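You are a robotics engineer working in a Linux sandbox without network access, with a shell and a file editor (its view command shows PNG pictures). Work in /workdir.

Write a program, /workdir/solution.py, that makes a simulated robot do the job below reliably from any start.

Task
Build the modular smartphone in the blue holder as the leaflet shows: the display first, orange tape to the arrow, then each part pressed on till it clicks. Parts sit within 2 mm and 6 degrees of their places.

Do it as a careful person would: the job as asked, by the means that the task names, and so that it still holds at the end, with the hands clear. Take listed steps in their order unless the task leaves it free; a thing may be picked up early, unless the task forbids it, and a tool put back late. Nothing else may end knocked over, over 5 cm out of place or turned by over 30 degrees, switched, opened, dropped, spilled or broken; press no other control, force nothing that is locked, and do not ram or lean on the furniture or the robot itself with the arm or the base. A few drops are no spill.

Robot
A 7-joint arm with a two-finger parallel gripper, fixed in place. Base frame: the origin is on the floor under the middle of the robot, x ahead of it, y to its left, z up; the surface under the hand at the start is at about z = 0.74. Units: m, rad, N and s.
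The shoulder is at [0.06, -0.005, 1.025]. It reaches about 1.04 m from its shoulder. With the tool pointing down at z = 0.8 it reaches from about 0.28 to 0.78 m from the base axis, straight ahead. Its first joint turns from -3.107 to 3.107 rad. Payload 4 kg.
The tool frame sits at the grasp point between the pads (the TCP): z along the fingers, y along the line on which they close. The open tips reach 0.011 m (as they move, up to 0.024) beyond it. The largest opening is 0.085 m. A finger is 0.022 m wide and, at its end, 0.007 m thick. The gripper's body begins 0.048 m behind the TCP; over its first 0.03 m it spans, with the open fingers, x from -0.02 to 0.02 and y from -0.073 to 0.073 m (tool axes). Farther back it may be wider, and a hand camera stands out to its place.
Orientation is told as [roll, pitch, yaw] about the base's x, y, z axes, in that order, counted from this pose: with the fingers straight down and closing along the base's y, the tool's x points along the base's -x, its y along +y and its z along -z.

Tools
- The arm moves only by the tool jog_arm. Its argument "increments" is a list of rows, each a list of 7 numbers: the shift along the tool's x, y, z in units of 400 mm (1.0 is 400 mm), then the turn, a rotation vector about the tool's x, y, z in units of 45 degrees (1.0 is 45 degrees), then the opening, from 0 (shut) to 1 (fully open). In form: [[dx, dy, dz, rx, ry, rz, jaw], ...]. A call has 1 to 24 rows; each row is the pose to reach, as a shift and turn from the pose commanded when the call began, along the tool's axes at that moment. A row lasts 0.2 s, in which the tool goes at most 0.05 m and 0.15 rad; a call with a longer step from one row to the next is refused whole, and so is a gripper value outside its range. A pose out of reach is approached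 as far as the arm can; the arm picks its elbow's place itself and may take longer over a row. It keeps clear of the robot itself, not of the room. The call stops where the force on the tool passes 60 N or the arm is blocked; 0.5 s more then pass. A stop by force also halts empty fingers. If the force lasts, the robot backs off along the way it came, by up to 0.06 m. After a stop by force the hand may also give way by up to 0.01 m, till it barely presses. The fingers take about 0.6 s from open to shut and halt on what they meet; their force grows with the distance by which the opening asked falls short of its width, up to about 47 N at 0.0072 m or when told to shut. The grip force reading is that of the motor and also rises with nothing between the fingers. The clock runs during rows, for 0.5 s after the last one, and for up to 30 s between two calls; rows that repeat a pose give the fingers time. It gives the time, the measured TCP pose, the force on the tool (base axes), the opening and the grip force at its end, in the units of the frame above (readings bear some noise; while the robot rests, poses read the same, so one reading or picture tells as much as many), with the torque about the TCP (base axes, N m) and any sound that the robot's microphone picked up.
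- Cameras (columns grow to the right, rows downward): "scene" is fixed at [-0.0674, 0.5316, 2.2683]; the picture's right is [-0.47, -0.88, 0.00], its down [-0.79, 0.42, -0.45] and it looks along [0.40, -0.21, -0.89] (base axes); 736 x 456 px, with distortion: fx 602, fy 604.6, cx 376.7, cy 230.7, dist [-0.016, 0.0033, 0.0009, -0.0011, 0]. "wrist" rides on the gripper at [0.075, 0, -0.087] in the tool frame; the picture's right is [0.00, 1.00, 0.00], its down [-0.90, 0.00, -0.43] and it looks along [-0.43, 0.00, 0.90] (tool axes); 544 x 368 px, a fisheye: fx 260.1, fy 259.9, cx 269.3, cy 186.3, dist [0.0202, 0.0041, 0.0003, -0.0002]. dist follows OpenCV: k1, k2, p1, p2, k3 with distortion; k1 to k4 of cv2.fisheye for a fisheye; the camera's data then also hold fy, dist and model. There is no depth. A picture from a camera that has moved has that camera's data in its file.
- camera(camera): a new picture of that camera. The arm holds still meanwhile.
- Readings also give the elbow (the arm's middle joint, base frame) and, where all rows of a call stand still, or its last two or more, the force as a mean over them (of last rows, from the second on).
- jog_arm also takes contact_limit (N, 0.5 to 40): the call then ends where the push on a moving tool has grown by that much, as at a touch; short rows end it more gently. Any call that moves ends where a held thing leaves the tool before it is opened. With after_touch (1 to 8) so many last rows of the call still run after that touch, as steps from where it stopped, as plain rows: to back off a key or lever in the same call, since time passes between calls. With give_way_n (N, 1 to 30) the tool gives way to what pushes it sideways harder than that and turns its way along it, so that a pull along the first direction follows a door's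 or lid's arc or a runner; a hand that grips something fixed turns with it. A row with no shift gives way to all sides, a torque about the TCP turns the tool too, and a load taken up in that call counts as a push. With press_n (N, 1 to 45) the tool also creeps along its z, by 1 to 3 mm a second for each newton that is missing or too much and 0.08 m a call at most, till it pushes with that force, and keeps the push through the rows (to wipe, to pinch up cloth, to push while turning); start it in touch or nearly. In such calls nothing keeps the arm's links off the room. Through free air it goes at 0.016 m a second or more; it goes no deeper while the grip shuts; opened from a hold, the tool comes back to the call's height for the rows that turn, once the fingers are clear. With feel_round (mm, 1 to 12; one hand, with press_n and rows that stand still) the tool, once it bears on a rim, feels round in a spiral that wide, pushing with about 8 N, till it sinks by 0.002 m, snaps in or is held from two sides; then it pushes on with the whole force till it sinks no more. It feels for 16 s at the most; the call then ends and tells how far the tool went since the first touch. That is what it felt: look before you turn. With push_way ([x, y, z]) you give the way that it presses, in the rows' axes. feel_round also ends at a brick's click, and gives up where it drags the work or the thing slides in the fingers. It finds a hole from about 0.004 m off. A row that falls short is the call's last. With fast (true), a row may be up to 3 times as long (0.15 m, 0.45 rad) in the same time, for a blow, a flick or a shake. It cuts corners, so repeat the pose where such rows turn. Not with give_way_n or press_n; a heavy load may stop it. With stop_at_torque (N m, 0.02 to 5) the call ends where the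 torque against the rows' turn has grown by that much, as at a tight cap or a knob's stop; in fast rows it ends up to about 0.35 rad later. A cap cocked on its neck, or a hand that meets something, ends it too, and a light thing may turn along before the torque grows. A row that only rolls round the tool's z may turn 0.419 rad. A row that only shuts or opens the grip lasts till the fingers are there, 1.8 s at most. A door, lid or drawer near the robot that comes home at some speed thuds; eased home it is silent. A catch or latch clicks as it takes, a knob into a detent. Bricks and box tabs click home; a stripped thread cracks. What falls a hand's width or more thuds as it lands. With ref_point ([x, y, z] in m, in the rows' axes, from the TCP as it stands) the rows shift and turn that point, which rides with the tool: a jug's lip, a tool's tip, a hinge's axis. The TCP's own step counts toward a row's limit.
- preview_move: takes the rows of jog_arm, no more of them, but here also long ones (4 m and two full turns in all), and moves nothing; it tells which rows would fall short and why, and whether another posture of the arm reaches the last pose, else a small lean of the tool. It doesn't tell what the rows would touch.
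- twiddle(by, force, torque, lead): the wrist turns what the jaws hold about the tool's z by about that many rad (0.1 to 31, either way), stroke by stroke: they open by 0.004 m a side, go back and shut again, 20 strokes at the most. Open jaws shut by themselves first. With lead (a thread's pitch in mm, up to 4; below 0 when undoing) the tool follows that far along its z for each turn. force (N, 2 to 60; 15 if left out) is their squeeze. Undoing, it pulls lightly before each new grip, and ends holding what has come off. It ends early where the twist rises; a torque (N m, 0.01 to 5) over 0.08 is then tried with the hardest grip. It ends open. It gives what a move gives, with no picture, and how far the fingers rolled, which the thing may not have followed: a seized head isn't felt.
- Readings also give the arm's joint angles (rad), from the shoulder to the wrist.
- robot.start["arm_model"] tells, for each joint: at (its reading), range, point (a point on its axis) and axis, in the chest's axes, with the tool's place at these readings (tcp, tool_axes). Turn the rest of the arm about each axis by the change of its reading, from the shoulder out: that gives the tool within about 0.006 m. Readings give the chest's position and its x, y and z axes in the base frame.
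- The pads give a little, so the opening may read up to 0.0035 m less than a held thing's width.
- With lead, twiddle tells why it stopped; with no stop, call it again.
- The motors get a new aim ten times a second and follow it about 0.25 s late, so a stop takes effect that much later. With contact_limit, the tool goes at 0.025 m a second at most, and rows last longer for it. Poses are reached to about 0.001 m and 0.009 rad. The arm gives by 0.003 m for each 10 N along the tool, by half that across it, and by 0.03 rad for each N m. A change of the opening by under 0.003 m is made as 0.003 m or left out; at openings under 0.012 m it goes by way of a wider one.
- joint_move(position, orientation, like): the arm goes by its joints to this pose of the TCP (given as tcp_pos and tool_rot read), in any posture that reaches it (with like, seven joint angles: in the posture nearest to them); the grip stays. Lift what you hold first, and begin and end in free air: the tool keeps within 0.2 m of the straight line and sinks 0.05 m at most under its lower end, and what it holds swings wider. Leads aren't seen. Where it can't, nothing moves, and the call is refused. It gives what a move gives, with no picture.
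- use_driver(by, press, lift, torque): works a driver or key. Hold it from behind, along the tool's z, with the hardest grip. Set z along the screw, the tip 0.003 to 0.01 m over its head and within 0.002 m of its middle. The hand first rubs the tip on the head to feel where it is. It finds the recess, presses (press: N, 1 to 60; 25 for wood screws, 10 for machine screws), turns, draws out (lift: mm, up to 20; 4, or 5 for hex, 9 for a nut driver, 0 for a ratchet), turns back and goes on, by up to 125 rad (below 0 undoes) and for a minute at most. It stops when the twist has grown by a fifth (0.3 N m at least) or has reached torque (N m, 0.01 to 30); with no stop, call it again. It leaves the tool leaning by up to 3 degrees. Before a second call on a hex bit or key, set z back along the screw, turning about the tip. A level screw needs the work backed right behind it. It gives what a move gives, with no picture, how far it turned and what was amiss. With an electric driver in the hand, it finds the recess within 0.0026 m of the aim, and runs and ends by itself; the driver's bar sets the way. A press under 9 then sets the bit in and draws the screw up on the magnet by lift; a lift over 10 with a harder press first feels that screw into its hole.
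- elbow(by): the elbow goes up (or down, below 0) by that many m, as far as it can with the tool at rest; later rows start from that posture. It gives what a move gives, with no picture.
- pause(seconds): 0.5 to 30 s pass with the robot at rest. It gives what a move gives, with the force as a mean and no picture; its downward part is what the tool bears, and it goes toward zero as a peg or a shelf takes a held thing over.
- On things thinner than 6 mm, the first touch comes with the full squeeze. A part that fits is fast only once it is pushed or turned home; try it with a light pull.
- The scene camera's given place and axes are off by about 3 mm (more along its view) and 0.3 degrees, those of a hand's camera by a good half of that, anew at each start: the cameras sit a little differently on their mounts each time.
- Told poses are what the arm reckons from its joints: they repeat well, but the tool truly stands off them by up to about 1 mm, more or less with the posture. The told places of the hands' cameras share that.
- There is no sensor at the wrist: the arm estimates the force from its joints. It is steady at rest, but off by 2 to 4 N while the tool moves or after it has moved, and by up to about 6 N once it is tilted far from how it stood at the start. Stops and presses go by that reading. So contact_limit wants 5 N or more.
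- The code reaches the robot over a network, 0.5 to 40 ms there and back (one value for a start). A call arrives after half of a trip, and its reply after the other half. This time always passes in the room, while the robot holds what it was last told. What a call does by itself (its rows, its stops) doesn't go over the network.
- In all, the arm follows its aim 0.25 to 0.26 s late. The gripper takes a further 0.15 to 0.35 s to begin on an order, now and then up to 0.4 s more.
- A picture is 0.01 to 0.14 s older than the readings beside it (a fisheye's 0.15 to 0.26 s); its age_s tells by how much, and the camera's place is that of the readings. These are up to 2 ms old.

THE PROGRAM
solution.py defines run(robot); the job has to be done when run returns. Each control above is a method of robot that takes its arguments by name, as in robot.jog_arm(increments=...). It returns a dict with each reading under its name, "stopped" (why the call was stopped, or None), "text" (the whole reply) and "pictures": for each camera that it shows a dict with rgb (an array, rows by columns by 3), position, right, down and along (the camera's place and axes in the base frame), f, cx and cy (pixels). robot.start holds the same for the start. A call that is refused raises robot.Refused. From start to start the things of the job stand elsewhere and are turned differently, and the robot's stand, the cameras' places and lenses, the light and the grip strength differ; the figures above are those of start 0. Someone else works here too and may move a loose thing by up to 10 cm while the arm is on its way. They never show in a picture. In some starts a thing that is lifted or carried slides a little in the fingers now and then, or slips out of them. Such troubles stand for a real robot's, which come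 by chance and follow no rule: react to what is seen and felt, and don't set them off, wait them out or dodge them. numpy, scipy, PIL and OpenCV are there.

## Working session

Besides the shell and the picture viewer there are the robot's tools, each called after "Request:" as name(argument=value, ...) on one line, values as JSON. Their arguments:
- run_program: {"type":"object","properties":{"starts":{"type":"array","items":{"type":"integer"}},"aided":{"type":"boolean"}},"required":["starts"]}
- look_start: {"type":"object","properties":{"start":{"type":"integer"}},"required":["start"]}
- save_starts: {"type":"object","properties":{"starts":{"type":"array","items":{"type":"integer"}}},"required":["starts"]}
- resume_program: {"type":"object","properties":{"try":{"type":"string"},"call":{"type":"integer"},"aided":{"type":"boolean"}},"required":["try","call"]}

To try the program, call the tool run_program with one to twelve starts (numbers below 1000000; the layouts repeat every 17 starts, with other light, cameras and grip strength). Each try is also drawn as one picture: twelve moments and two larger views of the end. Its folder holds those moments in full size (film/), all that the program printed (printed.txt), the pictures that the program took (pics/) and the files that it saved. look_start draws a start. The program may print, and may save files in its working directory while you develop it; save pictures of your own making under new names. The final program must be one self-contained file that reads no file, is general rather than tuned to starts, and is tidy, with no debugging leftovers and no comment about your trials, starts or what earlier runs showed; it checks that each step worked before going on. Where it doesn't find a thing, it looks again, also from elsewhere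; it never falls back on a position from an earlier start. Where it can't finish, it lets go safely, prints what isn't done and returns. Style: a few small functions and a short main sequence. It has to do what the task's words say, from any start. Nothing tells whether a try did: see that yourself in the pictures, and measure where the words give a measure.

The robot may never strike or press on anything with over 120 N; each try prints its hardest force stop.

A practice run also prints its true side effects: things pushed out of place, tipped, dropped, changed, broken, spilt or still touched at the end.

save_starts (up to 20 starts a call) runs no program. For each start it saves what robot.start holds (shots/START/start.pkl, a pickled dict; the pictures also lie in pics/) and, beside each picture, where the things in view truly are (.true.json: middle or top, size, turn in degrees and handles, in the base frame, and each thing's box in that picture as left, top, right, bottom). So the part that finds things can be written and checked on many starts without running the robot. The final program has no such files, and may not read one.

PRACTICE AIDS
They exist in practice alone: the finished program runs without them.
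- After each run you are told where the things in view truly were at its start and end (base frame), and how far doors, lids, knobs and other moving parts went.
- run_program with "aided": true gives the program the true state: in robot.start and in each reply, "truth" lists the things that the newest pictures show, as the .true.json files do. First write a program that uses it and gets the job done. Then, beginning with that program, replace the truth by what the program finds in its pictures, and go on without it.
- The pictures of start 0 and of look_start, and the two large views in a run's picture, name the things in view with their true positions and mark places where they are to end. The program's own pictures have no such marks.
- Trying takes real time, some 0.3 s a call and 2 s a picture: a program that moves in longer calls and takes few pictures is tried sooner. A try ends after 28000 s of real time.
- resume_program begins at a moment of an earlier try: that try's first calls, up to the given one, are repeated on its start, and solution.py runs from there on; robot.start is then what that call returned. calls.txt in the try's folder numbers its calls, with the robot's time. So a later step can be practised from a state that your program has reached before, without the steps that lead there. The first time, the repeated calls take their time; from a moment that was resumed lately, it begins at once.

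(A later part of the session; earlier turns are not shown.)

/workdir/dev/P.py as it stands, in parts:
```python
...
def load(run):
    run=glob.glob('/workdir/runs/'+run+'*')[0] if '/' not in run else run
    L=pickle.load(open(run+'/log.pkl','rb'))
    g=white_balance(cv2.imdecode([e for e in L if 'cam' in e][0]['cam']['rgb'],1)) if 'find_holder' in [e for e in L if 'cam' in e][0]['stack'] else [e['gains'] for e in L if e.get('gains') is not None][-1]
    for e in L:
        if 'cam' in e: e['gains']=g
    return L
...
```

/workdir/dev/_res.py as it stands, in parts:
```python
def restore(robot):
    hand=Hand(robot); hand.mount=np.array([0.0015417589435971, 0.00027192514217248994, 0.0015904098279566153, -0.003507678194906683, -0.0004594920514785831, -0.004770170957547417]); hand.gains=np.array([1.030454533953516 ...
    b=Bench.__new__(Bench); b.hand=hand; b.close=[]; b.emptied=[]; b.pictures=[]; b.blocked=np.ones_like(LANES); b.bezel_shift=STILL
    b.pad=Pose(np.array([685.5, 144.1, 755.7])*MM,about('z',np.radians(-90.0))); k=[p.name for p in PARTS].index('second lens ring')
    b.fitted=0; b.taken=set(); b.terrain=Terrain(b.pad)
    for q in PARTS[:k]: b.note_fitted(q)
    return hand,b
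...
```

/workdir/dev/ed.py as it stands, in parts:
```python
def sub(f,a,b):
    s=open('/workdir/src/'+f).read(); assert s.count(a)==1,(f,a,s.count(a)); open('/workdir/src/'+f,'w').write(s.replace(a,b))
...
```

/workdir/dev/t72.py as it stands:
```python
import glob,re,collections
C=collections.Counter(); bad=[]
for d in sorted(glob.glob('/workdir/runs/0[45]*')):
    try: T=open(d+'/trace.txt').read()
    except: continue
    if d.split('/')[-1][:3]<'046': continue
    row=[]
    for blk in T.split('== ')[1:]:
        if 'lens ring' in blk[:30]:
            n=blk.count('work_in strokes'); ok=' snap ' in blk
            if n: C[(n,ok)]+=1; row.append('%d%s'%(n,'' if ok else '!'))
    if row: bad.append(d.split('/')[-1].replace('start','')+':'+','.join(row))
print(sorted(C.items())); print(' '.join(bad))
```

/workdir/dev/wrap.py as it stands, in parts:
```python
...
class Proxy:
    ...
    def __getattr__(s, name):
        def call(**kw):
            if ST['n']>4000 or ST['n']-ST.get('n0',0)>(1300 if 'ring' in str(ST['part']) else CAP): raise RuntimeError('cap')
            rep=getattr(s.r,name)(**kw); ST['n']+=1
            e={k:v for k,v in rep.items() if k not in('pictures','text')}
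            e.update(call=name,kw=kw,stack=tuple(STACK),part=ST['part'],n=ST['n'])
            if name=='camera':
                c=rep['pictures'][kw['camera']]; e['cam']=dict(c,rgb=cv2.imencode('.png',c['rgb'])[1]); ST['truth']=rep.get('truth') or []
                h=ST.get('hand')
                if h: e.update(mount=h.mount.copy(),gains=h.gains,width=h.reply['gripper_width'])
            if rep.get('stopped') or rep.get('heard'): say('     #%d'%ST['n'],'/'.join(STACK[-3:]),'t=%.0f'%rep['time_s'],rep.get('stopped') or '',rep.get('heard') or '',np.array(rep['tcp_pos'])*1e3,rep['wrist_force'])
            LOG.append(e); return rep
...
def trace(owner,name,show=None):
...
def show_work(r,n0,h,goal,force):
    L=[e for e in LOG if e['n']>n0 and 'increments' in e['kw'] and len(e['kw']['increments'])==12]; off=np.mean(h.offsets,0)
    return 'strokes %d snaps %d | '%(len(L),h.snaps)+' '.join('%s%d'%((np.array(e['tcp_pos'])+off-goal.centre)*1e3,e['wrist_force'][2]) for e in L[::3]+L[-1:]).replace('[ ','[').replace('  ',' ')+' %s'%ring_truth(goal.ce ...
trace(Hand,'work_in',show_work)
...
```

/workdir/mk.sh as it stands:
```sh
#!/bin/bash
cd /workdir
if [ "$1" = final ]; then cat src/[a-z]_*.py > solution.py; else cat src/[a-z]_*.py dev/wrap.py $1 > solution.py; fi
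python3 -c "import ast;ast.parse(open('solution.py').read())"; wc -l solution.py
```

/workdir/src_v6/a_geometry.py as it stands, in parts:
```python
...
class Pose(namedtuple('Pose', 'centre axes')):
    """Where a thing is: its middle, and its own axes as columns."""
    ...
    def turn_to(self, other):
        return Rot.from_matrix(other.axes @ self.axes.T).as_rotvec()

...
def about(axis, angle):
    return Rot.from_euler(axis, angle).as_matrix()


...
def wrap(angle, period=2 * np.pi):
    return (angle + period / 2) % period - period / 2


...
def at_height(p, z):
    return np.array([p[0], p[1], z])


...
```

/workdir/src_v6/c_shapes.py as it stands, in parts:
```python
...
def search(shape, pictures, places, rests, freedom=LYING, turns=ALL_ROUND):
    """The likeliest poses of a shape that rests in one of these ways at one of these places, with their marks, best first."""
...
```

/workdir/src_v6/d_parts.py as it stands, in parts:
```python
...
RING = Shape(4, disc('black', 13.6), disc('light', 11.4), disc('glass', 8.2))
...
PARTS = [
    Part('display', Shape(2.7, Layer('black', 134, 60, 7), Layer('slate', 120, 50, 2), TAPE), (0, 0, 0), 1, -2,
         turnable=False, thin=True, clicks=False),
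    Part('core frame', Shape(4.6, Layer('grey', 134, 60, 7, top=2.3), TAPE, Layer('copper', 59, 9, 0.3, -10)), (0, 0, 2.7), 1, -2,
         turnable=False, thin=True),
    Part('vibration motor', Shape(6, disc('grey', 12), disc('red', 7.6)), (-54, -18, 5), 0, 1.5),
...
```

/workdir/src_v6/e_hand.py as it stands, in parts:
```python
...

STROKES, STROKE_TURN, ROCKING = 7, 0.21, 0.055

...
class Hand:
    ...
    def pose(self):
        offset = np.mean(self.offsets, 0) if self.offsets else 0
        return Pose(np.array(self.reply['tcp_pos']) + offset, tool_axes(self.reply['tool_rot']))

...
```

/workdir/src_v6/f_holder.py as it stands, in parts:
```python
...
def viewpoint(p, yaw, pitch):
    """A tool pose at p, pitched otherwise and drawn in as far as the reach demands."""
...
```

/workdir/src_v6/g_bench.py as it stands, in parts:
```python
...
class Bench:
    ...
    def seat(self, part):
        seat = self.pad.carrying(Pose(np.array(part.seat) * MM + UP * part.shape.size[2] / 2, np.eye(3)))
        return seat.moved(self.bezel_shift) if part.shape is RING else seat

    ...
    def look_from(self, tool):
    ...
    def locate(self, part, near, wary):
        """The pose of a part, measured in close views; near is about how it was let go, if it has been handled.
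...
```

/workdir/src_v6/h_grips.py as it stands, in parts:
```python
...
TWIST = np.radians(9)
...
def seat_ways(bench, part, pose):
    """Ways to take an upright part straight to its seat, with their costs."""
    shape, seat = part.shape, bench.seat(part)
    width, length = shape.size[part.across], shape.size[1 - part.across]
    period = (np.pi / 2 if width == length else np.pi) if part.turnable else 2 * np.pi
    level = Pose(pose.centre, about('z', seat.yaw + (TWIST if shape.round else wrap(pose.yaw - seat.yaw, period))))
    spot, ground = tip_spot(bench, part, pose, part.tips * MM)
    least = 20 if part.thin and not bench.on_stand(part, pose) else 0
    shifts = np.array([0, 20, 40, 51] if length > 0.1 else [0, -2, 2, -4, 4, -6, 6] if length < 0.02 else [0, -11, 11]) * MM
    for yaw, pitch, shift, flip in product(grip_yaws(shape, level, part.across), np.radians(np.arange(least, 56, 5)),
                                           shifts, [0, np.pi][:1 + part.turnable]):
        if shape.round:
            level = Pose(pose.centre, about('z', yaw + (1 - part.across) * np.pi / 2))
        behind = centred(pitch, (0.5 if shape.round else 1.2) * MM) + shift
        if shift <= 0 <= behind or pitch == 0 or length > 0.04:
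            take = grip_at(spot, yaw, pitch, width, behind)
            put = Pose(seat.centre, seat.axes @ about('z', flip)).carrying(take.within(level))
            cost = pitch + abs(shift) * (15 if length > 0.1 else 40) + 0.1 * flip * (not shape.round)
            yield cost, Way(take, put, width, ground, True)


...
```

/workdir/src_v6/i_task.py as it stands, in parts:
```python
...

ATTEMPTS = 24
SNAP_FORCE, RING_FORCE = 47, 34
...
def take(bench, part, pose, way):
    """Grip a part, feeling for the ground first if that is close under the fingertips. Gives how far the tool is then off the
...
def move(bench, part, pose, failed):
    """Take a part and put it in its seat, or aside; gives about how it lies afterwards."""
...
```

```bash
cd /workdir && cat > dev/t74.py <<'E'
import glob,pickle,sys,numpy as np
def ring(e,p):
    T=[t for t in e.get('truth') or [] if t['name']=='lens ring' and np.linalg.norm(np.array(t['centre'][:2])-p[:2])<0.006]
    return T[0] if T else None
m=lambda t: '?' if t is None else '%d%s'%(round((t['yaw']+22.5)%45-22.5),'' if t['tilt']<3 else '(t%d)'%t['tilt'])
for pat in sys.argv[1:]:
  for d in sorted(glob.glob('/workdir/runs/'+pat+'*')):
    L=pickle.load(open(d+'/log.pkl','rb')); i=0
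    while i<len(L):
        if 'work_in' in L[i]['stack']:
            j=i
            while j<len(L) and 'work_in' in L[j]['stack']: j+=1
            p=np.array(L[i]['tcp_pos']); s=[]
            K=[k for k in range(i,j) if L[k]['stack'][-1]=='work_in' and len(L[k]['kw'].get('increments',[]))not in (2,3,5)]
            if K: s.append(m(ring(L[K[0]-1],p))+' |')
            for k in range(i,j):
                if k in K or L[k].get('heard'): s.append(m(ring(L[k],p))+('*' if 'snap' in str(L[k].get('heard')) else ''))
            print(d[-11:].replace('_start',':'),' '.join(s),'=>',m(ring(L[j-1],p)))
            i=j
        i+=1
E
python3 dev/t74.py 049 050 054; python3 - <<'E'
import pickle,glob
L=pickle.load(open(glob.glob('/workdir/runs/056_start100')[0]+'/log.pkl','rb'))
e=[e for e in L if e.get('heard') and 'work_in' in e['stack']][0]; print({k:v for k,v in e.items() if k not in('kw',)})
E
grep -m3 -i 'snap' runs/056_start100/calls.txt | cut -c1-400
```

```text
049:55 -18 | -18 -18 -18 -18 -17 -17 -16 -17 -17 -18 -18 -18 -19 -19 => -19
049:55 17 | 17 17 17 17 18 18 18 17 17 17 17 17 17 16 => 16
049:55 4 | 8* => 8
049:55 -17 | -16 -16 -16 -16 -16 -15 -15 -16 -16 -17 -17 -17 -17 -17 => -19
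049:55 -22 | -21 -21 -21 -21 -21 -21 -21 -21 -21 -21 -21 -21 -21 -22 => 21
049:55 7 | 7 8 8 9 9 10 10 9 8 8 7 7 6 6 => 6
050:58 -17 | -9 -3 2(t6) 14* => 14
050:58 21 | -18 -12 -5 3* => 3
050:59 ? | ? ? ? ? ? ? ? ?* => ?
050:59 ? | ? ?* => ?
050:60 ? | ? ? ? ? ? ? ? ? ? ? ? ? ? ? => ?
050:60 ? | ? ? ? ? ? ? ? ? ? ? ? ? ?* => ?
050:60 ? | ?* => ?
050:61 -10 | -3 9* => 7
050:61 16 | -21 -15 -9 -3 6(t5)* => 4(t6)
050:64 ? | ? ? ? ? ? ? ? ? ? ? ? ? ? ? => ?
050:64 ? | ? ? ? ? ? ? ? ? ? ? ? ? ? ? => ?
050:64 ? | ? ? ? ? ? ? ? ? ? ? ? ? ? ? => ?
050:64 ? | ? ? ? ? ? ? ? ?* => ?
050:65 ? | ? ? ? ? ?* => ?
050:65 ? | ? ? ?* => ?
050:69 ? | ? ? ?* => ?
050:69 ? | ? ?* => ?
054:83 5 | 7 9 12 14 16 18 20 15 13 10 8 4(t5) -7* => -6
054:83 -18 | -10 -2* => -2
054:84 -18 | -17 -16 -15 -14 -13 -12 -12 -13 -14 -15 -15 -16 -17 -17 => -17
054:84 15 | 16 16 17 18 19 20 21 19(t5) 16 16 16 16 16 15 => 15
054:84 6 | 9 12 14 15 16 16 17 15 12 10 8 5 -4* => -3
054:84 ? | ? ? ? ? ? ? ? ?* => ?
{'stopped': None, 'time_s': 1305.0, 'tcp_pos': [0.5525, -0.0078, 0.8001], 'tool_rot': [-0.01, 0.0, 3.04], 'wrist_force': [-0.7, 3.3, 35.1], 'ft_torque': [-0.34, 0.13, 0.05], 'gripper_width': 0.0, 'grasp_force': 54.0, 'joint angles': [0.276, 0.761, 0.482, 1.682, -0.468, 0.817, 0.318], 'elbow': [0.3431, 0.074, 1.3279], "joints allow a turn about the tool's z of": [3.84, -4.014], 'chest position': [-0.0006, -0.0, 1.0248], 'chest axes': [[1.0, 0.0, 0.0007], [0.0, 1.0, 0.0], [-0.0007, 0.0, 1.0]], 'heard': 'snap', 'call': 'jog_arm', 'stack': ('install', 'press_home', 'work_in'), 'part': 'first lens ring', 'n': 1042}
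```

```bash
cd /workdir && export OMP_NUM_THREADS=1; cat > dev/_e.py <<'E'
exec(open('/workdir/dev/ed.py').read())
sub('e_hand.py',"STROKES, STROKE_TURN, ROCKING = 7, 0.21, 0.055","STROKES, STROKE_TURN, ROCKING = 21, 0.07, 0.055")
sub('h_grips.py',"    level = Pose(pose.centre, about('z', seat.yaw + (TWIST if shape.round else wrap(pose.yaw - seat.yaw, period))))\n",
"    turn = TWIST * (shape is RING) if shape.round else wrap(pose.yaw - seat.yaw, period)\n    level = Pose(pose.centre, about('z', seat.yaw + turn))\n")
sub('h_grips.py',"+ 0.1 * flip * (not shape.round)","+ 0.1 * np.linalg.norm(take.turn_to(put))")
sub('i_task.py',"ATTEMPTS = 24","ATTEMPTS = 36")
E
python3 dev/_e.py; cat > dev/rings.py <<'E'
KEEP=('display','core frame','back shell','camera bezel','first lens ring','second lens ring')
NAMES=[n for n,p in zip(NAMES,PARTS) if p.name in KEEP]; PARTS[:]=[p for p in PARTS if p.name in KEEP]
E
sed -i "s/(1300 if 'ring' in str(ST\['part'\]) else CAP)/(2000 if 'ring' in str(ST['part']) else CAP)/; s/ST\['n'\]>4000/ST['n']>5000/; s/for e in L\[::3\]+L\[-1:\]/for e in L[::8]+L[-1:]/" dev/wrap.py
(cd dev; timeout 500 python3 t66.py 056 | awk '{k=$2" "$3; c[k]++; if(c[k]<=2) print}' ); ./mk.sh dev/rings.py
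```

```text
00 vibratio old [  0 234 180] new [  0 180 180] [0. 0. 0.] 0.1
00 charging old [  5 269 270] new [  0 269 270] [ 0.  2. -1.] 0.1
00 first le old [  5 324 180] new [  0 279 180] [ 3. -2. -1.] 0.3
00 second l old [  0 234 180] new [  0 189 180] [ 0. -1.  0.] 0.1
01 vibratio old [  0 234 180] new [  0 180 180] [0. 0. 0.] 0.1
01 first le old [  0 234 180] new [  0 279 180] [0. 0. 0.] 1.7
01 second l old [  0 234 180] new [  0 189 180] [0. 0. 0.] 0.1
03 charging old [  0 271 270] new [  5 271 270] [ 0. -2.  1.] 0.1
06 module b old [  0 182 180] new [  5 182 180] [-2.  0.  1.] 0.1
06 camera b old [  0 181 180] new [  5 181 180] [-2.  0.  0.] 0.1
172
1487 solution.py
```

Request:
run_program(starts=[110,111,112,113,114,115,116,55,84,101], aided=true)

```text
start 110: the program ran to its end; ended at 815 s after 646 calls; force stops 0; side effects: none; picture: runs/057_start110/film.png
truly, at the start (base frame, m): display module middle [0.485, 0.348, 0.753], turned -92.0 degrees; core frame middle [0.58, 0.345, 0.754], turned -92.0 degrees; speaker module middle [0.453, -0.067, 0.755], turned -80.0 degrees; charging port module middle [0.462, -0.118, 0.755], turned -80.0 degrees; vibration motor middle [0.471, -0.17, 0.755], turned -80.0 degrees; module bracket middle [0.652, -0.19, 0.754], turned -80.0 degrees; logic board middle [0.482, 0.234, 0.753], turned -92.0 degrees; processor shield middle [0.48, -0.221, 0.754], turned -80.0 degrees; radio shield middle [0.507, -0.058, 0.754], turned -80.0 degrees; sim holder middle [0.516, -0.109, 0.754], turned -80.0 degrees; wide camera middle [0.525, -0.16, 0.754], turned -80.0 degrees; zoom camera middle [0.534, -0.211, 0.754], turned -80.0 degrees; earpiece module middle [0.561, -0.048, 0.754],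 turned -80.0 degrees; slim battery middle [0.577, 0.231, 0.755], turned -92.0 degrees; charging coil middle [0.672, 0.229, 0.754], turned -92.0 degrees; teal back shell middle [0.675, 0.343, 0.755], turned -92.0 degrees
truly, at the end (base frame, m): display module middle [0.585, 0.095, 0.757], turned -90.0 degrees; core frame middle [0.585, 0.095, 0.761], turned -90.0 degrees; speaker module middle [0.456, -0.057, 0.755], turned -82.0 degrees; charging port module middle [0.463, -0.109, 0.755], turned -82.0 degrees; vibration motor middle [0.471, -0.16, 0.755], turned -82.0 degrees; module bracket middle [0.652, -0.186, 0.754], turned -82.0 degrees; logic board middle [0.482, 0.234, 0.753], turned -92.0 degrees; processor shield middle [0.478, -0.211, 0.754], turned -82.0 degrees; radio shield middle [0.51, -0.049, 0.754], turned -82.0 degrees; sim holder middle [0.603, 0.04, 0.784], turned 132.0 degrees; wide camera middle [0.524, -0.156, 0.754], turned -79.0 degrees; zoom camera middle [0.533, -0.204, 0.754], turned -82.0 degrees; earpiece module middle [0.565, -0.041, 0.754], turned -82.0 degrees; slim battery middle [0.577, 0.231, 0.755], turned -92.0 degrees; charging coil middle [0.672, 0.229, 0.754], turned -92.0 degrees; teal back shell middle [0.585, 0.095, 0.766], turned -90.0 degrees
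calls 646 snaps 5 pops 0 last second lens ring real 670 cpu 103

start 111: the program ran to its end; ended at 3409 s after 2614 calls; force stops 0; side effects: mp zoom is still touched; mp lens1 is still touched; picture: runs/057_start111/film.png
truly, at the start (base frame, m): display module middle [0.535, 0.336, 0.753], turned -91.0 degrees; core frame middle [0.629, 0.335, 0.754], turned -91.0 degrees; speaker module middle [0.54, -0.041, 0.755], turned -83.0 degrees; charging port module middle [0.546, -0.093, 0.755], turned -83.0 degrees; vibration motor middle [0.552, -0.144, 0.755], turned -83.0 degrees; module bracket middle [0.732, -0.175, 0.754], turned -83.0 degrees; logic board middle [0.533, 0.222, 0.753], turned -91.0 degrees; processor shield middle [0.559, -0.196, 0.754], turned -83.0 degrees; sim holder middle [0.601, -0.086, 0.754], turned -83.0 degrees; wide camera middle [0.607, -0.138, 0.754], turned -83.0 degrees; zoom camera middle [0.613, -0.189, 0.754], turned -83.0 degrees; earpiece module middle [0.649, -0.028, 0.754], turned -83.0 degrees; slim battery middle [0.628, 0.221, 0.755], turned -91.0 degrees; charging coil middle [0.723, 0.219, 0.754], turned -91.0 degrees; teal back shell middle [0.724, 0.333, 0.755], turned -91.0 degrees; camera bezel middle [0.723, -0.097, 0.754], turned -83.0 degrees
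truly, at the end (base frame, m): display module middle [0.685, 0.095, 0.757], turned -90.0 degrees; core frame middle [0.685, 0.095, 0.761], turned -90.0 degrees; charging port module middle [0.546, -0.094, 0.755], turned -83.0 degrees; vibration motor middle [0.552, -0.146, 0.755], turned -83.0 degrees; module bracket middle [0.732, -0.175, 0.754], turned -83.0 degrees; logic board middle [0.533, 0.222, 0.753], turned -91.0 degrees; processor shield middle [0.559, -0.197, 0.754], turned -83.0 degrees; sim holder middle [0.6, -0.087, 0.754], turned -83.0 degrees; wide camera middle [0.607, -0.139, 0.754], turned -83.0 degrees; earpiece module middle [0.648, -0.029, 0.754], turned -83.0 degrees; slim battery middle [0.628, 0.221, 0.755], turned -91.0 degrees; charging coil middle [0.723, 0.219, 0.754], turned -91.0 degrees; teal back shell middle [0.685, 0.095, 0.766], turned -90.0 degrees; camera bezel middle [0.694, 0.04, 0.773], turned -90.0 degrees; lens ring middle [0.702, 0.04, 0.776], turned 2.0 degrees; lens ring middle [0.687, 0.039, 0.783], turned 166.0 degrees
EXC ^^^^
  File "solution.py", line 1416, in call
    if ST['n']>5000 or ST['n']-ST.get('n0',0)>(2000 if 'ring' in str(ST['part']) else CAP): raise RuntimeError('cap')
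                                                                                            ^^^^^^^^^^^^^^^^^^^^^^^^^
RuntimeError: cap

calls 2614 snaps 4 pops 0 last second lens ring real 2778 cpu 539

start 112: the program ran to its end; ended at 1076 s after 744 calls; force stops 0; side effects: none; picture: runs/057_start112/film.png
truly, at the start (base frame, m): display module middle [0.565, 0.397, 0.753], turned -90.0 degrees; core frame middle [0.66, 0.397, 0.754], turned -90.0 degrees; speaker module middle [0.539, 0.031, 0.755], turned -90.0 degrees; charging port module middle [0.54, -0.021, 0.755], turned -90.0 degrees; module bracket middle [0.716, -0.123, 0.754], turned -90.0 degrees; logic board middle [0.565, 0.283, 0.753], turned -90.0 degrees; processor shield middle [0.541, -0.125, 0.754], turned -90.0 degrees; sim holder middle [0.595, -0.02, 0.754], turned -90.0 degrees; wide camera middle [0.595, -0.072, 0.754], turned -90.0 degrees; earpiece module middle [0.649, 0.032, 0.754], turned -90.0 degrees; slim battery middle [0.66, 0.283, 0.755], turned -90.0 degrees; charging coil middle [0.755, 0.283, 0.754], turned -90.0 degrees; teal back shell middle [0.755, 0.397, 0.755], turned -90.0 degrees; camera bezel middle [0.715, -0.045, 0.754], turned -90.0 degrees; module parts board middle [0.635, -0.046, 0.748], turned -90.0 degrees
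truly, at the end (base frame, m): display module middle [0.685, 0.145, 0.757], turned -90.0 degrees; core frame middle [0.685, 0.145, 0.761], turned -90.0 degrees; speaker module middle [0.539, 0.031, 0.755], turned -90.0 degrees; charging port module middle [0.54, -0.021, 0.755], turned -90.0 degrees; module bracket middle [0.715, -0.124, 0.754], turned -90.0 degrees; logic board middle [0.566, 0.283, 0.753], turned -90.0 degrees; processor shield middle [0.54, -0.125, 0.754], turned -90.0 degrees; earpiece module middle [0.649, 0.032, 0.754], turned -90.0 degrees; slim battery middle [0.66, 0.283, 0.755], turned -90.0 degrees; charging coil middle [0.755, 0.283, 0.754], turned -90.0 degrees; teal back shell middle [0.685, 0.145, 0.766], turned -90.0 degrees; camera bezel middle [0.694, 0.09, 0.773], turned -89.0 degrees; lens ring middle [0.702, 0.09, 0.776], turned -90.0 degrees; lens ring middle [0.686, 0.09, 0.776], turned 143.0 degrees; module parts board middle [0.635, -0.046, 0.748], turned -90.0 degrees; phone leaflet middle [0.933, 0.158, 0.873], turned -92.0 degrees
calls 744 snaps 5 pops 0 last second lens ring real 958 cpu 186

start 113: the program ran to its end; ended at 606 s after 479 calls; force stops 0; side effects: none; picture: runs/057_start113/film.png
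truly, at the start (base frame, m): display module middle [0.419, 0.447, 0.753], turned -91.0 degrees; core frame middle [0.514, 0.445, 0.754], turned -91.0 degrees; speaker module middle [0.441, 0.05, 0.755], turned -90.0 degrees; charging port module middle [0.441, -0.002, 0.755], turned -90.0 degrees; vibration motor middle [0.442, -0.054, 0.755], turned -90.0 degrees; module bracket middle [0.617, -0.105, 0.754], turned -90.0 degrees; logic board middle [0.417, 0.333, 0.753], turned -91.0 degrees; processor shield middle [0.442, -0.106, 0.754], turned -90.0 degrees; radio shield middle [0.496, 0.05, 0.754], turned -90.0 degrees; sim holder middle [0.496, -0.002, 0.754], turned -90.0 degrees; wide camera middle [0.497, -0.054, 0.754], turned -90.0 degrees; zoom camera middle [0.497, -0.106, 0.754], turned -90.0 degrees; earpiece module middle [0.551, 0.051, 0.754], turned -90.0 degrees; slim battery middle [0.512, 0.331, 0.755], turned -91.0 degrees; charging coil middle [0.607, 0.328, 0.754], turned -91.0 degrees; teal back shell middle [0.609, 0.442, 0.755], turned -91.0 degrees
truly, at the end (base frame, m): display module middle [0.535, 0.195, 0.757], turned -90.0 degrees; core frame middle [0.535, 0.195, 0.761], turned -90.0 degrees; speaker module middle [0.441, 0.05, 0.755], turned -90.0 degrees; charging port module middle [0.441, -0.002, 0.755], turned -90.0 degrees; vibration motor middle [0.442, -0.054, 0.755], turned -90.0 degrees; module bracket middle [0.617, -0.105, 0.754], turned -90.0 degrees; logic board middle [0.417, 0.333, 0.753], turned -91.0 degrees; processor shield middle [0.442, -0.106, 0.754], turned -90.0 degrees; radio shield middle [0.496, 0.05, 0.754], turned -90.0 degrees; sim holder middle [0.496, -0.002, 0.754], turned -90.0 degrees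; wide camera middle [0.497, -0.054, 0.754], turned -90.0 degrees; zoom camera middle [0.497, -0.106, 0.754], turned -90.0 degrees; earpiece module middle [0.551, 0.051, 0.754], turned -90.0 degrees; slim battery middle [0.512, 0.331, 0.755], turned -91.0 degrees; charging coil middle [0.607, 0.328, 0.754], turned -91.0 degrees; teal back shell middle [0.535, 0.195, 0.766], turned -90.0 degrees
calls 479 snaps 5 pops 0 last second lens ring real 504 cpu 50

start 114: the program ran to its end; ended at 615 s after 467 calls; force stops 0; side effects: none; picture: runs/057_start114/film.png
truly, at the start (base frame, m): display module middle [0.556, 0.438, 0.753], turned -87.0 degrees; core frame middle [0.651, 0.443, 0.754], turned -87.0 degrees; speaker module middle [0.552, 0.079, 0.755], turned -101.0 degrees; charging port module middle [0.542, 0.028, 0.755], turned -101.0 degrees; vibration motor middle [0.532, -0.023, 0.755], turned -101.0 degrees; module bracket middle [0.694, -0.108, 0.754], turned -101.0 degrees; logic board middle [0.561, 0.324, 0.753], turned -87.0 degrees; processor shield middle [0.522, -0.074, 0.754], turned -101.0 degrees; radio shield middle [0.606, 0.068, 0.754], turned -101.0 degrees; sim holder middle [0.596, 0.017, 0.754], turned -101.0 degrees; wide camera middle [0.586, -0.034, 0.754], turned -101.0 degrees; zoom camera middle [0.576, -0.085, 0.754], turned -101.0 degrees; earpiece module middle [0.66, 0.058, 0.754], turned -101.0 degrees; slim battery middle [0.656, 0.329, 0.755], turned -87.0 degrees; charging coil middle [0.751, 0.333, 0.754], turned -87.0 degrees; teal back shell middle [0.746, 0.447, 0.755], turned -87.0 degrees
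truly, at the end (base frame, m): display module middle [0.685, 0.195, 0.757], turned -90.0 degrees; core frame middle [0.685, 0.195, 0.761], turned -90.0 degrees; speaker module middle [0.552, 0.079, 0.755], turned -101.0 degrees; charging port module middle [0.542, 0.028, 0.755], turned -101.0 degrees; vibration motor middle [0.532, -0.023, 0.755], turned -101.0 degrees; module bracket middle [0.694, -0.107, 0.754], turned -101.0 degrees; logic board middle [0.561, 0.324, 0.753], turned -87.0 degrees; processor shield middle [0.522, -0.074, 0.754], turned -101.0 degrees; radio shield middle [0.606, 0.068, 0.754], turned -101.0 degrees; sim holder middle [0.596, 0.017, 0.754], turned -101.0 degrees; wide camera middle [0.586, -0.034, 0.754], turned -101.0 degrees; zoom camera middle [0.576, -0.085, 0.754], turned -101.0 degrees; earpiece module middle [0.66, 0.058, 0.754], turned -101.0 degrees; slim battery middle [0.656, 0.329, 0.755], turned -87.0 degrees; charging coil middle [0.751, 0.333, 0.754], turned -87.0 degrees; teal back shell middle [0.685, 0.195, 0.766], turned -89.0 degrees
calls 467 snaps 5 pops 0 last second lens ring real 523 cpu 49

start 115: the program ran to its end; ended at 1137 s after 825 calls; force stops 1, the hardest at 60 N; side effects: none; picture: runs/057_start115/film.png
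truly, at the start (base frame, m): display module middle [0.473, 0.333, 0.753], turned -90.0 degrees; core frame middle [0.568, 0.333, 0.754], turned -90.0 degrees; speaker module middle [0.438, -0.037, 0.755], turned -87.0 degrees; charging port module middle [0.441, -0.089, 0.755], turned -87.0 degrees; vibration motor middle [0.443, -0.141, 0.755], turned -87.0 degrees; module bracket middle [0.62, -0.185, 0.754], turned -87.0 degrees; logic board middle [0.472, 0.219, 0.753], turned -90.0 degrees; processor shield middle [0.445, -0.193, 0.754], turned -87.0 degrees; radio shield middle [0.493, -0.035, 0.754], turned -87.0 degrees; sim holder middle [0.496, -0.087, 0.754], turned -87.0 degrees; wide camera middle [0.498, -0.139, 0.754], turned -87.0 degrees; zoom camera middle [0.5, -0.191, 0.754], turned -87.0 degrees; earpiece module middle [0.548, -0.032, 0.754], turned -87.0 degrees; slim battery middle [0.567, 0.219, 0.755], turned -90.0 degrees; charging coil middle [0.662, 0.218, 0.754], turned -90.0 degrees; teal back shell middle [0.663, 0.332, 0.755], turned -90.0 degrees
truly, at the end (base frame, m): display module middle [0.585, 0.095, 0.757], turned -90.0 degrees; core frame middle [0.585, 0.095, 0.761], turned -90.0 degrees; speaker module middle [0.438, -0.037, 0.755], turned -87.0 degrees; charging port module middle [0.441, -0.089, 0.755], turned -87.0 degrees; vibration motor middle [0.443, -0.141, 0.755], turned -87.0 degrees; module bracket middle [0.62, -0.185, 0.754], turned -87.0 degrees; logic board middle [0.472, 0.219, 0.753], turned -90.0 degrees; processor shield middle [0.445, -0.193, 0.754], turned -87.0 degrees; radio shield middle [0.493, -0.035, 0.754], turned -87.0 degrees; sim holder middle [0.496, -0.087, 0.754], turned -87.0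 degrees; wide camera middle [0.498, -0.139, 0.754], turned -87.0 degrees; zoom camera middle [0.5, -0.191, 0.754], turned -87.0 degrees; earpiece module middle [0.548, -0.032, 0.754], turned -87.0 degrees; slim battery middle [0.567, 0.219, 0.755], turned -90.0 degrees; charging coil middle [0.662, 0.218, 0.754], turned -90.0 degrees; teal back shell middle [0.585, 0.095, 0.766], turned -90.0 degrees
calls 825 snaps 5 pops 0 last second lens ring real 1156 cpu 79

start 116: the program ran to its end; ended at 641 s after 488 calls; force stops 0; side effects: none; picture: runs/057_start116/film.png
truly, at the start (base frame, m): display module middle [0.515, 0.447, 0.753], turned -90.0 degrees; core frame middle [0.61, 0.447, 0.754], turned -90.0 degrees; speaker module middle [0.539, 0.092, 0.755], turned -108.0 degrees; charging port module middle [0.523, 0.042, 0.755], turned -108.0 degrees; vibration motor middle [0.507, -0.007, 0.755], turned -108.0 degrees; module bracket middle [0.657, -0.111, 0.754], turned -108.0 degrees; logic board middle [0.515, 0.333, 0.753], turned -90.0 degrees; processor shield middle [0.491, -0.057, 0.754], turned -108.0 degrees; radio shield middle [0.592, 0.074, 0.754], turned -108.0 degrees; sim holder middle [0.575, 0.025, 0.754], turned -108.0 degrees; wide camera middle [0.559, -0.024, 0.754], turned -108.0 degrees; zoom camera middle [0.543, -0.074, 0.754], turned -108.0 degrees; earpiece module middle [0.644, 0.057, 0.754], turned -108.0 degrees; slim battery middle [0.61, 0.333, 0.755], turned -90.0 degrees; charging coil middle [0.705, 0.333, 0.754], turned -90.0 degrees; teal back shell middle [0.705, 0.447, 0.755], turned -90.0 degrees
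truly, at the end (base frame, m): display module middle [0.635, 0.195, 0.757], turned -90.0 degrees; core frame middle [0.635, 0.195, 0.761], turned -90.0 degrees; speaker module middle [0.539, 0.092, 0.755], turned -108.0 degrees; charging port module middle [0.523, 0.042, 0.755], turned -108.0 degrees; vibration motor middle [0.507, -0.007, 0.755], turned -108.0 degrees; module bracket middle [0.657, -0.111, 0.754], turned -108.0 degrees; logic board middle [0.515, 0.333, 0.753], turned -90.0 degrees; processor shield middle [0.491, -0.057, 0.754], turned -108.0 degrees; radio shield middle [0.592, 0.074, 0.754], turned -108.0 degrees; sim holder middle [0.575, 0.025, 0.754], turned -108.0 degrees; wide camera middle [0.559, -0.024, 0.754], turned -108.0 degrees; zoom camera middle [0.543, -0.074, 0.754], turned -108.0 degrees; earpiece module middle [0.644, 0.057, 0.754], turned -108.0 degrees; slim battery middle [0.61, 0.333, 0.755], turned -90.0 degrees; charging coil middle [0.705, 0.333, 0.754], turned -90.0 degrees; teal back shell middle [0.635, 0.195, 0.766], turned -90.0 degrees
calls 488 snaps 5 pops 0 last second lens ring real 585 cpu 55

start 55: the program ran to its end; ended at 1398 s after 938 calls; force stops 0; side effects: none; picture: runs/057_start55/film.png
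truly, at the start (base frame, m): display module middle [0.508, 0.395, 0.753], turned -92.0 degrees; core frame middle [0.603, 0.392, 0.754], turned -92.0 degrees; speaker module middle [0.542, -0.007, 0.755], turned -88.0 degrees; charging port module middle [0.543, -0.059, 0.755], turned -88.0 degrees; vibration motor middle [0.544, -0.111, 0.755], turned -88.0 degrees; module bracket middle [0.721, -0.158, 0.754], turned -88.0 degrees; logic board middle [0.505, 0.281, 0.753], turned -92.0 degrees; processor shield middle [0.546, -0.163, 0.754], turned -88.0 degrees; radio shield middle [0.597, -0.005, 0.754], turned -88.0 degrees; sim holder middle [0.598, -0.057, 0.754], turned -88.0 degrees; wide camera middle [0.599, -0.109, 0.754], turned -88.0 degrees; zoom camera middle [0.601, -0.161, 0.754], turned -88.0 degrees; earpiece module middle [0.652, -0.004, 0.754], turned -88.0 degrees; slim battery middle [0.6, 0.278, 0.755], turned -92.0 degrees; charging coil middle [0.695, 0.275, 0.754], turned -92.0 degrees; teal back shell middle [0.698, 0.389, 0.755], turned -92.0 degrees
truly, at the end (base frame, m): display module middle [0.635, 0.145, 0.757], turned -90.0 degrees; core frame middle [0.635, 0.145, 0.761], turned -90.0 degrees; speaker module middle [0.542, -0.007, 0.755], turned -88.0 degrees; charging port module middle [0.543, -0.059, 0.755], turned -88.0 degrees; vibration motor middle [0.544, -0.111, 0.755], turned -88.0 degrees; module bracket middle [0.721, -0.158, 0.754], turned -88.0 degrees; logic board middle [0.505, 0.281, 0.753], turned -92.0 degrees; processor shield middle [0.546, -0.163, 0.754], turned -88.0 degrees; radio shield middle [0.597, -0.005, 0.754], turned -88.0 degrees; sim holder middle [0.598, -0.057, 0.754], turned -88.0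 degrees; wide camera middle [0.599, -0.109, 0.754], turned -88.0 degrees; zoom camera middle [0.601, -0.161, 0.754], turned -88.0 degrees; earpiece module middle [0.652, -0.004, 0.754], turned -88.0 degrees; slim battery middle [0.6, 0.278, 0.755], turned -92.0 degrees; charging coil middle [0.695, 0.275, 0.754], turned -92.0 degrees; teal back shell middle [0.635, 0.145, 0.766], turned -90.0 degrees
calls 938 snaps 5 pops 0 last second lens ring real 1527 cpu 65

start 84: the program ran to its end; ended at 1053 s after 742 calls; force stops 0; side effects: none; picture: runs/057_start84/film.png
truly, at the start (base frame, m): display module middle [0.465, 0.447, 0.753], turned -90.0 degrees; core frame middle [0.56, 0.447, 0.754], turned -90.0 degrees; speaker module middle [0.474, 0.07, 0.755], turned -86.0 degrees; charging port module middle [0.477, 0.019, 0.755], turned -86.0 degrees; vibration motor middle [0.481, -0.033, 0.755], turned -86.0 degrees; module bracket middle [0.659, -0.074, 0.754], turned -86.0 degrees; logic board middle [0.465, 0.333, 0.753], turned -90.0 degrees; processor shield middle [0.484, -0.085, 0.754], turned -86.0 degrees; radio shield middle [0.529, 0.074, 0.754], turned -86.0 degrees; sim holder middle [0.532, 0.022, 0.754], turned -86.0 degrees; wide camera middle [0.536, -0.03, 0.754], turned -86.0 degrees; zoom camera middle [0.539, -0.082, 0.754], turned -86.0 degrees; earpiece module middle [0.584, 0.078, 0.754], turned -86.0 degrees; slim battery middle [0.56, 0.333, 0.755], turned -90.0 degrees; charging coil middle [0.655, 0.333, 0.754], turned -90.0 degrees; teal back shell middle [0.655, 0.447, 0.755], turned -90.0 degrees
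truly, at the end (base frame, m): display module middle [0.585, 0.195, 0.757], turned -90.0 degrees; core frame middle [0.585, 0.195, 0.761], turned -90.0 degrees; speaker module middle [0.474, 0.07, 0.755], turned -86.0 degrees; charging port module middle [0.477, 0.019, 0.755], turned -86.0 degrees; vibration motor middle [0.481, -0.033, 0.755], turned -86.0 degrees; module bracket middle [0.659, -0.074, 0.754], turned -86.0 degrees; logic board middle [0.465, 0.333, 0.753], turned -90.0 degrees; processor shield middle [0.484, -0.085, 0.754], turned -86.0 degrees; radio shield middle [0.529, 0.074, 0.754], turned -86.0 degrees; sim holder middle [0.532, 0.022, 0.754], turned -86.0 degrees; wide camera middle [0.536, -0.03, 0.754], turned -86.0 degrees; zoom camera middle [0.539, -0.082, 0.754], turned -86.0 degrees; earpiece module middle [0.584, 0.078, 0.754], turned -86.0 degrees; slim battery middle [0.56, 0.333, 0.755], turned -90.0 degrees; charging coil middle [0.655, 0.333, 0.754], turned -90.0 degrees; teal back shell middle [0.585, 0.195, 0.766], turned -90.0 degrees
calls 742 snaps 5 pops 0 last second lens ring real 1134 cpu 61

start 101: the program ran to its end; ended at 1655 s after 1068 calls; force stops 1, the hardest at 60 N; side effects: none; picture: runs/057_start101/film.png
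truly, at the start (base frame, m): display module middle [0.465, 0.447, 0.753], turned -90.0 degrees; core frame middle [0.56, 0.447, 0.754], turned -90.0 degrees; speaker module middle [0.474, 0.071, 0.755], turned -86.0 degrees; charging port module middle [0.477, 0.019, 0.755], turned -86.0 degrees; vibration motor middle [0.481, -0.033, 0.755], turned -86.0 degrees; module bracket middle [0.659, -0.074, 0.754], turned -86.0 degrees; logic board middle [0.465, 0.333, 0.753], turned -90.0 degrees; processor shield middle [0.484, -0.085, 0.754], turned -86.0 degrees; radio shield middle [0.529, 0.074, 0.754], turned -86.0 degrees; sim holder middle [0.532, 0.022, 0.754], turned -86.0 degrees; wide camera middle [0.536, -0.03, 0.754], turned -86.0 degrees; zoom camera middle [0.539, -0.082, 0.754], turned -86.0 degrees; earpiece module middle [0.584, 0.078, 0.754], turned -86.0 degrees; slim battery middle [0.56, 0.333, 0.755], turned -90.0 degrees; charging coil middle [0.655, 0.333, 0.754], turned -90.0 degrees; teal back shell middle [0.655, 0.447, 0.755], turned -90.0 degrees
truly, at the end (base frame, m): display module middle [0.585, 0.195, 0.757], turned -90.0 degrees; core frame middle [0.585, 0.195, 0.761], turned -90.0 degrees; speaker module middle [0.474, 0.071, 0.755], turned -86.0 degrees; charging port module middle [0.477, 0.019, 0.755], turned -86.0 degrees; vibration motor middle [0.481, -0.033, 0.755], turned -86.0 degrees; module bracket middle [0.659, -0.074, 0.754], turned -86.0 degrees; logic board middle [0.465, 0.333, 0.753], turned -90.0 degrees; processor shield middle [0.484, -0.085, 0.754], turned -86.0 degrees; radio shield middle [0.529, 0.074, 0.754], turned -86.0 degrees; sim holder middle [0.532, 0.022, 0.754], turned -86.0 degrees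; wide camera middle [0.536, -0.03, 0.754], turned -86.0 degrees; zoom camera middle [0.539, -0.082, 0.754], turned -86.0 degrees; earpiece module middle [0.584, 0.078, 0.754], turned -86.0 degrees; slim battery middle [0.56, 0.333, 0.755], turned -90.0 degrees; charging coil middle [0.655, 0.333, 0.754], turned -90.0 degrees; teal back shell middle [0.585, 0.195, 0.766], turned -90.0 degrees
calls 1068 snaps 5 pops 0 last second lens ring real 1913 cpu 71
```

```bash
cd /workdir; python3 dev/t74.py 057 | sed -E 's/( \?)+/ ?/g' | awk '{ if (NF>22) {printf "%s %s | ",$1,$2; for(i=4;i<=NF-12;i+=6) printf "%s ",$i; printf "... "; for(i=NF-8;i<=NF;i++) printf "%s ",$i; print ""} else print}' | cut -c1-170; python3 dev/t72.py | tail -1 | grep -o '057.*'; for s in 110 111; do echo "--- $s"; sed -n '/== first lens/,$p' runs/057_start$s/trace.txt | grep -E '==|inspect|plan|take|carry F|work_in' | cut -c1-150 | head -22; done
```

```text
57:101 ? | ? => ?
57:101 ? | ? => ?
57:101 ? | ?* => ?
57:101 ? | ? => ?
57:101 ? | ? => ?
57:101 ? | ? => ?
57:101 ? | ?* => ?
57:110 ? | ?* => ?
57:110 ? | ?* => ?
57:111 ? | ? => ?
57:111 ? | ?* => ?
57:111 ? | ? => ?
57:112 -12 | -9 -6 -3 0* => 0
57:112 ? | ?* => ?
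57:113 -17 | -15 -15 -14 -13 -12 -10 -9 -8 -7 -6 -5 -3 -2 -2 0* => -1
57:113 ? | ?* => ?
57:114 ? | ?* => ?
57:114 ? | ?* => ?
57:115 ? | ? => ?
57:115 ? | ?* => ?
57:115 ? | ? => ?
57:115 ? | ? => ?
57:115 ? | ?* => ?
57:116 -22 | -21 -15 ... -10 -9 -7 -5 -3 -2(t3) 2* => 2 
57:116 ? | ?* => ?
057:55 ? | ? => ?
057:55 ? | ?* => ?
057:55 ? | ? => ?
057:55 ? | ? => ?
057:55 ? | ? => ?
057:55 ? | ?* => ?
057:84 ? | ? => ?
057:84 ? | ? => ?
057:84 ? | ?* => ?
057:84 ? | ?* => ?
057_101:3,4 057_110:1,1 057_111:2,1! 057_112:1,1 057_113:1,1 057_114:1,1 057_115:2,3 057_116:1,1 057_55:2,4 057_84:3,1
--- 110
== first lens ring #283 t=358
   inspect #283 at [608. -85. 745.] -> 0.55 [608.2 -85.7 747. ] y81.4 t0 
   plan [608, -86, 770]@[0, 189] -> [603, 40, 798]@[0, 180] w14 
   take True e [-0.   0.2 -0.8] w 13.7 F 33
   inspect #335 at [603.  40. 776.] -> 0.61 [602.4  40.3 776.9] y7.1 t0 
     #373 install/press_home/work_in t=465  snap [602.7  42.2 800.7] [1.2, 0.3, 35.7]
    work_in strokes 6 snaps 4 | [0.2 0.1 -0. ]37 [0.  1. -1.3]35 []
== second lens ring #385 t=478
   inspect #385 at [ 517. -128.  745.] -> 0.53 [ 516.  -128.3  746.9] y-4.1 t0 
   plan [515, -130, 770]@[0, 234] -> [585, 40, 798]@[0, 180] w14 
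     #398 install/take t=497 stopped in row 12: the force on the tool changed by as much as was asked; the commanded pose now lies on the row's line, 
   take False e [-0.3 -0.8 10.9] w 21.1 F 0
   inspect #400 at [ 516. -128.  747.] -> 0.54 [ 515.9 -128.4  746.8] y69.0 t0 
   plan [518, -130, 770]@[5, 144] -> [590, 40, 799]@[5, 180] w14 
     #418 install/take t=525 stopped in row 13: the force on the tool changed by as much as was asked; the commanded pose now lies on the row's line, 
   take False e [-0.  -1.   9.3] w 21.1 F 0
   inspect #420 at [ 516. -128.  747.] -> 0.53 [ 517.  -121.4  747.1] y79.0 t0 
   inspect #429 at [601.  38. 781.] -> 0.00 
   inspect #438 at [540. 187. 745.] -> 0.15 [546.9 179.  740.7] y55.2 t119 
   inspect #447 at [ 515. -123.  745.] -> 0.53 [ 517.1 -121.5  747. ] y17.1 t0 
   inspect #456 at [585.  38. 777.] -> 0.29 [605.7  37.7 781.7] y-87.3 t55 
   inspect #465 at [ 452. -316.  745.] -> 0.00 
--- 111
== first lens ring #287 t=365
   inspect #287 at [ 517. -226.  745.] -> 0.77 [ 517.5 -228.2  742.3] y9.2 t180 
   plan [504, -230, 763]@[57, 189] -> [558, 106, 767]@[-33, 326] w14 ASIDE roll 0 bite 6.9
   take True e [ 0.1 -0.2 -0.5] w 12.7 F 28
   inspect #329 at [575.  94. 752.] -> 0.76 [585.9  87.8 742.4] y-101.8 t180 
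   plan [574, 80, 763]@[57, 213] -> [527, 130, 767]@[-33, 329] w14 ASIDE roll 0 bite 6.9
   take True e [ 0.  -0.7 -0.4] w 13.7 F 31
   carry False w 5.2 F 0
   inspect #366 at [565. 104. 772.] -> 0.00 
   inspect #377 at [ 560. -197.  745.] -> 0.00 
   inspect #386 at [ 553. -145.  745.] -> 0.00 
   inspect #395 at [623. -68. 745.] -> 0.58 [623.7 -66.6 747.5] y166.5 t0 
   plan [624, -67, 770]@[0, 189] -> [702, 39, 798]@[0, 180] w14 
   take True e [ 0.6 -0.3 -0.9] w 13.7 F 30
   inspect #439 at [702.  39. 776.] -> 0.62 [701.4  39.  777.5] y105.6 t0 
    work_in strokes 42 snaps 3 | [0.8 0.4 0.3]36 [1.3 1.7 0.4]33 [0.8 2.9 0.5]34 [1.2 2. 0.5]34 [1.1 0.6 0.6]34 [0.4 0.2 0.4]35 [0.3 -0.3 0.4]35 []
   inspect #513 at [701.  39. 777.] -> 0.64 [701.6  39.4 777.5] y145.9 t0 
   plan [702, 39, 800]@[0, 189] -> [702, 40, 798]@[0, 180] w14 
   take True e [ 0.1 -0.4 -0.1] w 13.7 F 28
   inspect #544 at [702.  40. 776.] -> 0.63 [701.8  39.3 777.5] y152.1 t0 
     #601 install/press_home/work_in t=848  snap [702.7  37.3 801. ] [0.8, -3.1, 34.8]
    work_in strokes 23 snaps 4 | [0.2 -0.  0.2]37 [-0. -0.8 0.3]37 [0.3 -1.9 0.2]37 [0.4 -2.2 -1. ]34 []
```

```bash
cd /workdir && cat > dev/t75.py <<'E'
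import glob,re,sys
n=0
for d in sorted(glob.glob('/workdir/runs/0[3-9]*')):
    try: T=open(d+'/trace.txt').read()
    except: continue
    if d.split('/')[-1][:3]<sys.argv[1]: continue
    for blk in T.split('== ')[1:]:
        if 'lens ring' not in blk[:30]: continue
        n+=1
        if 'ASIDE' not in blk: continue
        s=[]; tilt=None
        for l in blk.split('\n'):
            m=re.search(r'inspect.*-> [\d.]+ \[.*?\] y\S+ t(\d+)',l)
            if m: tilt=m[1]
            if ' plan ' in l: s.append('t%s%s'%(tilt,'>'+'/'.join(re.findall(r'@\[(-?\d+)',l)) if 'ASIDE' in l else ' seat'))
            if 'DROP' in l: s[-1]+='(D)'
            elif 'carry False' in l: s[-1]+='(lost)'
            elif 'take False' in l: s[-1]+='(miss)'
        print(d[-11:],blk[:6],' '.join(s[:12]))
print(n)
E
python3 dev/t75.py 030; sed -n '/== second lens/,$p' runs/057_start111/trace.txt | grep -E 'inspect|plan|take|carry F|work_in' | cut -c1-130 | head -12
```

```text
031_start32 first  t116>0/-47(miss) t0 seat
031_start34 first  t115>0/57(miss) t0 seat
031_start35 first  t180>57/-47 t91>0/57 t180>57/-47 t180>57/-47 t180>57/-47 t90>0/57 t180>57/-47 t98>0/57 t180>57/-47 t90>0/-47 t180>57/-47 t96>0/-47
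038_start50 first  t0 seat t0 seat t0 seat t0 seat t0 seat t0 seat t0 seat t0 seat t114>0/57(miss) t116>0/57(miss) t0 seat t0 seat
038_start52 first  t180>57/-33 t180>57/-33 t81>0/57 t0 seat t0 seat t0 seat t0 seat t0 seat t0 seat t0 seat t0 seat t0 seat
038_start52 second t0 seat t0 seat t0 seat(miss) t15>0/0(miss) t14>0/0(miss) t90>0/57 t0 seat t0 seat t0 seat t0 seat t0 seat t0 seat(miss)
050_start60 first  t180>57/-33 t180>57/-33 t90>0/57 t0 seat t0 seat
050_start69 first  t180>57/-33 t180>57/-33 t180>57/-33 t0 seat
054_start84 second t0 seat(D)(lost) t180>57/-33 t100>0/57 t0 seat
56_start103 first  t180>57/-33 t180>57/-33 t92>0/57(lost) t180>57/-33 t0 seat
57_start111 first  t180>57/-33 t180>57/-33(lost) t0 seat t0 seat
57_start111 second t0 seat t180>57/-33 t0 seat t0 seat t0 seat t92>0/-47(miss) t0 seat t0 seat t0 seat
75
   inspect #613 at [ 666. -315.  745.] -> 0.00 
   inspect #622 at [ 617. -190.  745.] -> 0.49 [ 613.3 -189.6  755.6] y-177.1 t0 
   inspect #631 at [680.   5. 745.] -> 0.15 [671.   24.2 750.2] y132.1 t88 
   inspect #640 at [598. -36. 745.] -> 0.00 
   inspect #649 at [ 567. -312.  745.] -> 0.00 
   inspect #658 at [ 613. -190.  756.] -> 0.46 [ 613.1 -189.6  755.3] y14.8 t0 
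   plan [613, -190, 777]@[0, 189] -> [686, 39, 798]@[0, 180] w14 
   take True e [ 0.7  0.9 -0.2] w 12.0 F 29
   inspect #693 at [686.  39. 776.] -> 0.47 [686.4  39.8 778.3] y-106.8 t0 
   inspect #702 at [686.  40. 778.] -> 0.47 [686.2  39.8 778. ] y-76.6 t0 
    work_in strokes 42 snaps 4 | [0.3 -0.2 1. ]37 [0.2 -0.2 1.1]36 [0.3 -0.3 1.1]37 [0.2 -0.1 1.1]36 [-0.2 0.7 1.1]37 [-0.3 1.4 1.
   inspect #776 at [686.  40. 778.] -> 0.38 [685.4  40.7 778.1] y77.9 t0 
```

```bash
cd /workdir && cat > dev/t76.py <<'E'
import glob,pickle,sys,numpy as np
np.set_printoptions(precision=1,suppress=True)
for pat in sys.argv[1:]:
    d=glob.glob('/workdir/runs/'+pat+'*')[0]; L=pickle.load(open(d+'/log.pkl','rb')); print(pat); last=None; n=0
    for e in L:
        if 'ring' not in str(e['part']) or 'tcp_pos' not in e or e['call']=='camera' or 'inspect' in e['stack']: continue
        p=np.array(e['tcp_pos']); T=[t for t in e.get('truth') or [] if t['name']=='lens ring' and np.linalg.norm(np.array(t['centre'])-p)<0.06]
        if not T or 'put_in' in e['stack']: continue
        t=T[0]; key=(e['stack'][1:],t['tilt'])
        if key!=last and n<24:
            n+=1; print('  #%d'%e['n'],'/'.join(e['stack'][1:]),'pitch %.0f'%np.degrees(e['tool_rot'][1]),'w%.1f'%(e['gripper_width']*1e3),'tcp',p*1e3,'ring',np.array(t['centre'])*1e3,'t',t['tilt'],'F',e['wrist_force'][2])
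        last=key
E
python3 dev/t76.py 050_start69 050_start60
```

```text
050_start69
050_start60
```

```bash
cd /workdir && cat > dev/body.py <<'E'
def _run(robot):
    hand,b=restore(robot); part=PARTS[-2]; ST['part']='lens ring'
    robot.camera(camera='scene')
    b.pictures=[b.look_from(viewpoint(at_height(b.pad.centre+[-0.2,0,0],0.87),np.pi,0.3))]
    near=Pose(np.array([0.516,0.1046,0.742]),np.eye(3))
    for k in range(3):
        pose=b.locate(part,near,False)
        if pose.tilt<0.5: pose=Pose(pose.centre,about('x',np.pi))
        near=move(b,part,pose,[])
    b.locate(part,near,False)
E
python3 dev/mkres.py 056_start103 937 dev/body.py && ./mk.sh dev/_res.py; sed -n '935,940p' runs/056_start103/calls.txt | cut -c1-120
```

```text
1503 solution.py
935 1126.2 s jog_arm
936 1127.8 s jog_arm
937 1128.9 s jog_arm
938 1133.1 s jog_arm
939 1134.2 s pause
940 1134.2 s camera
```

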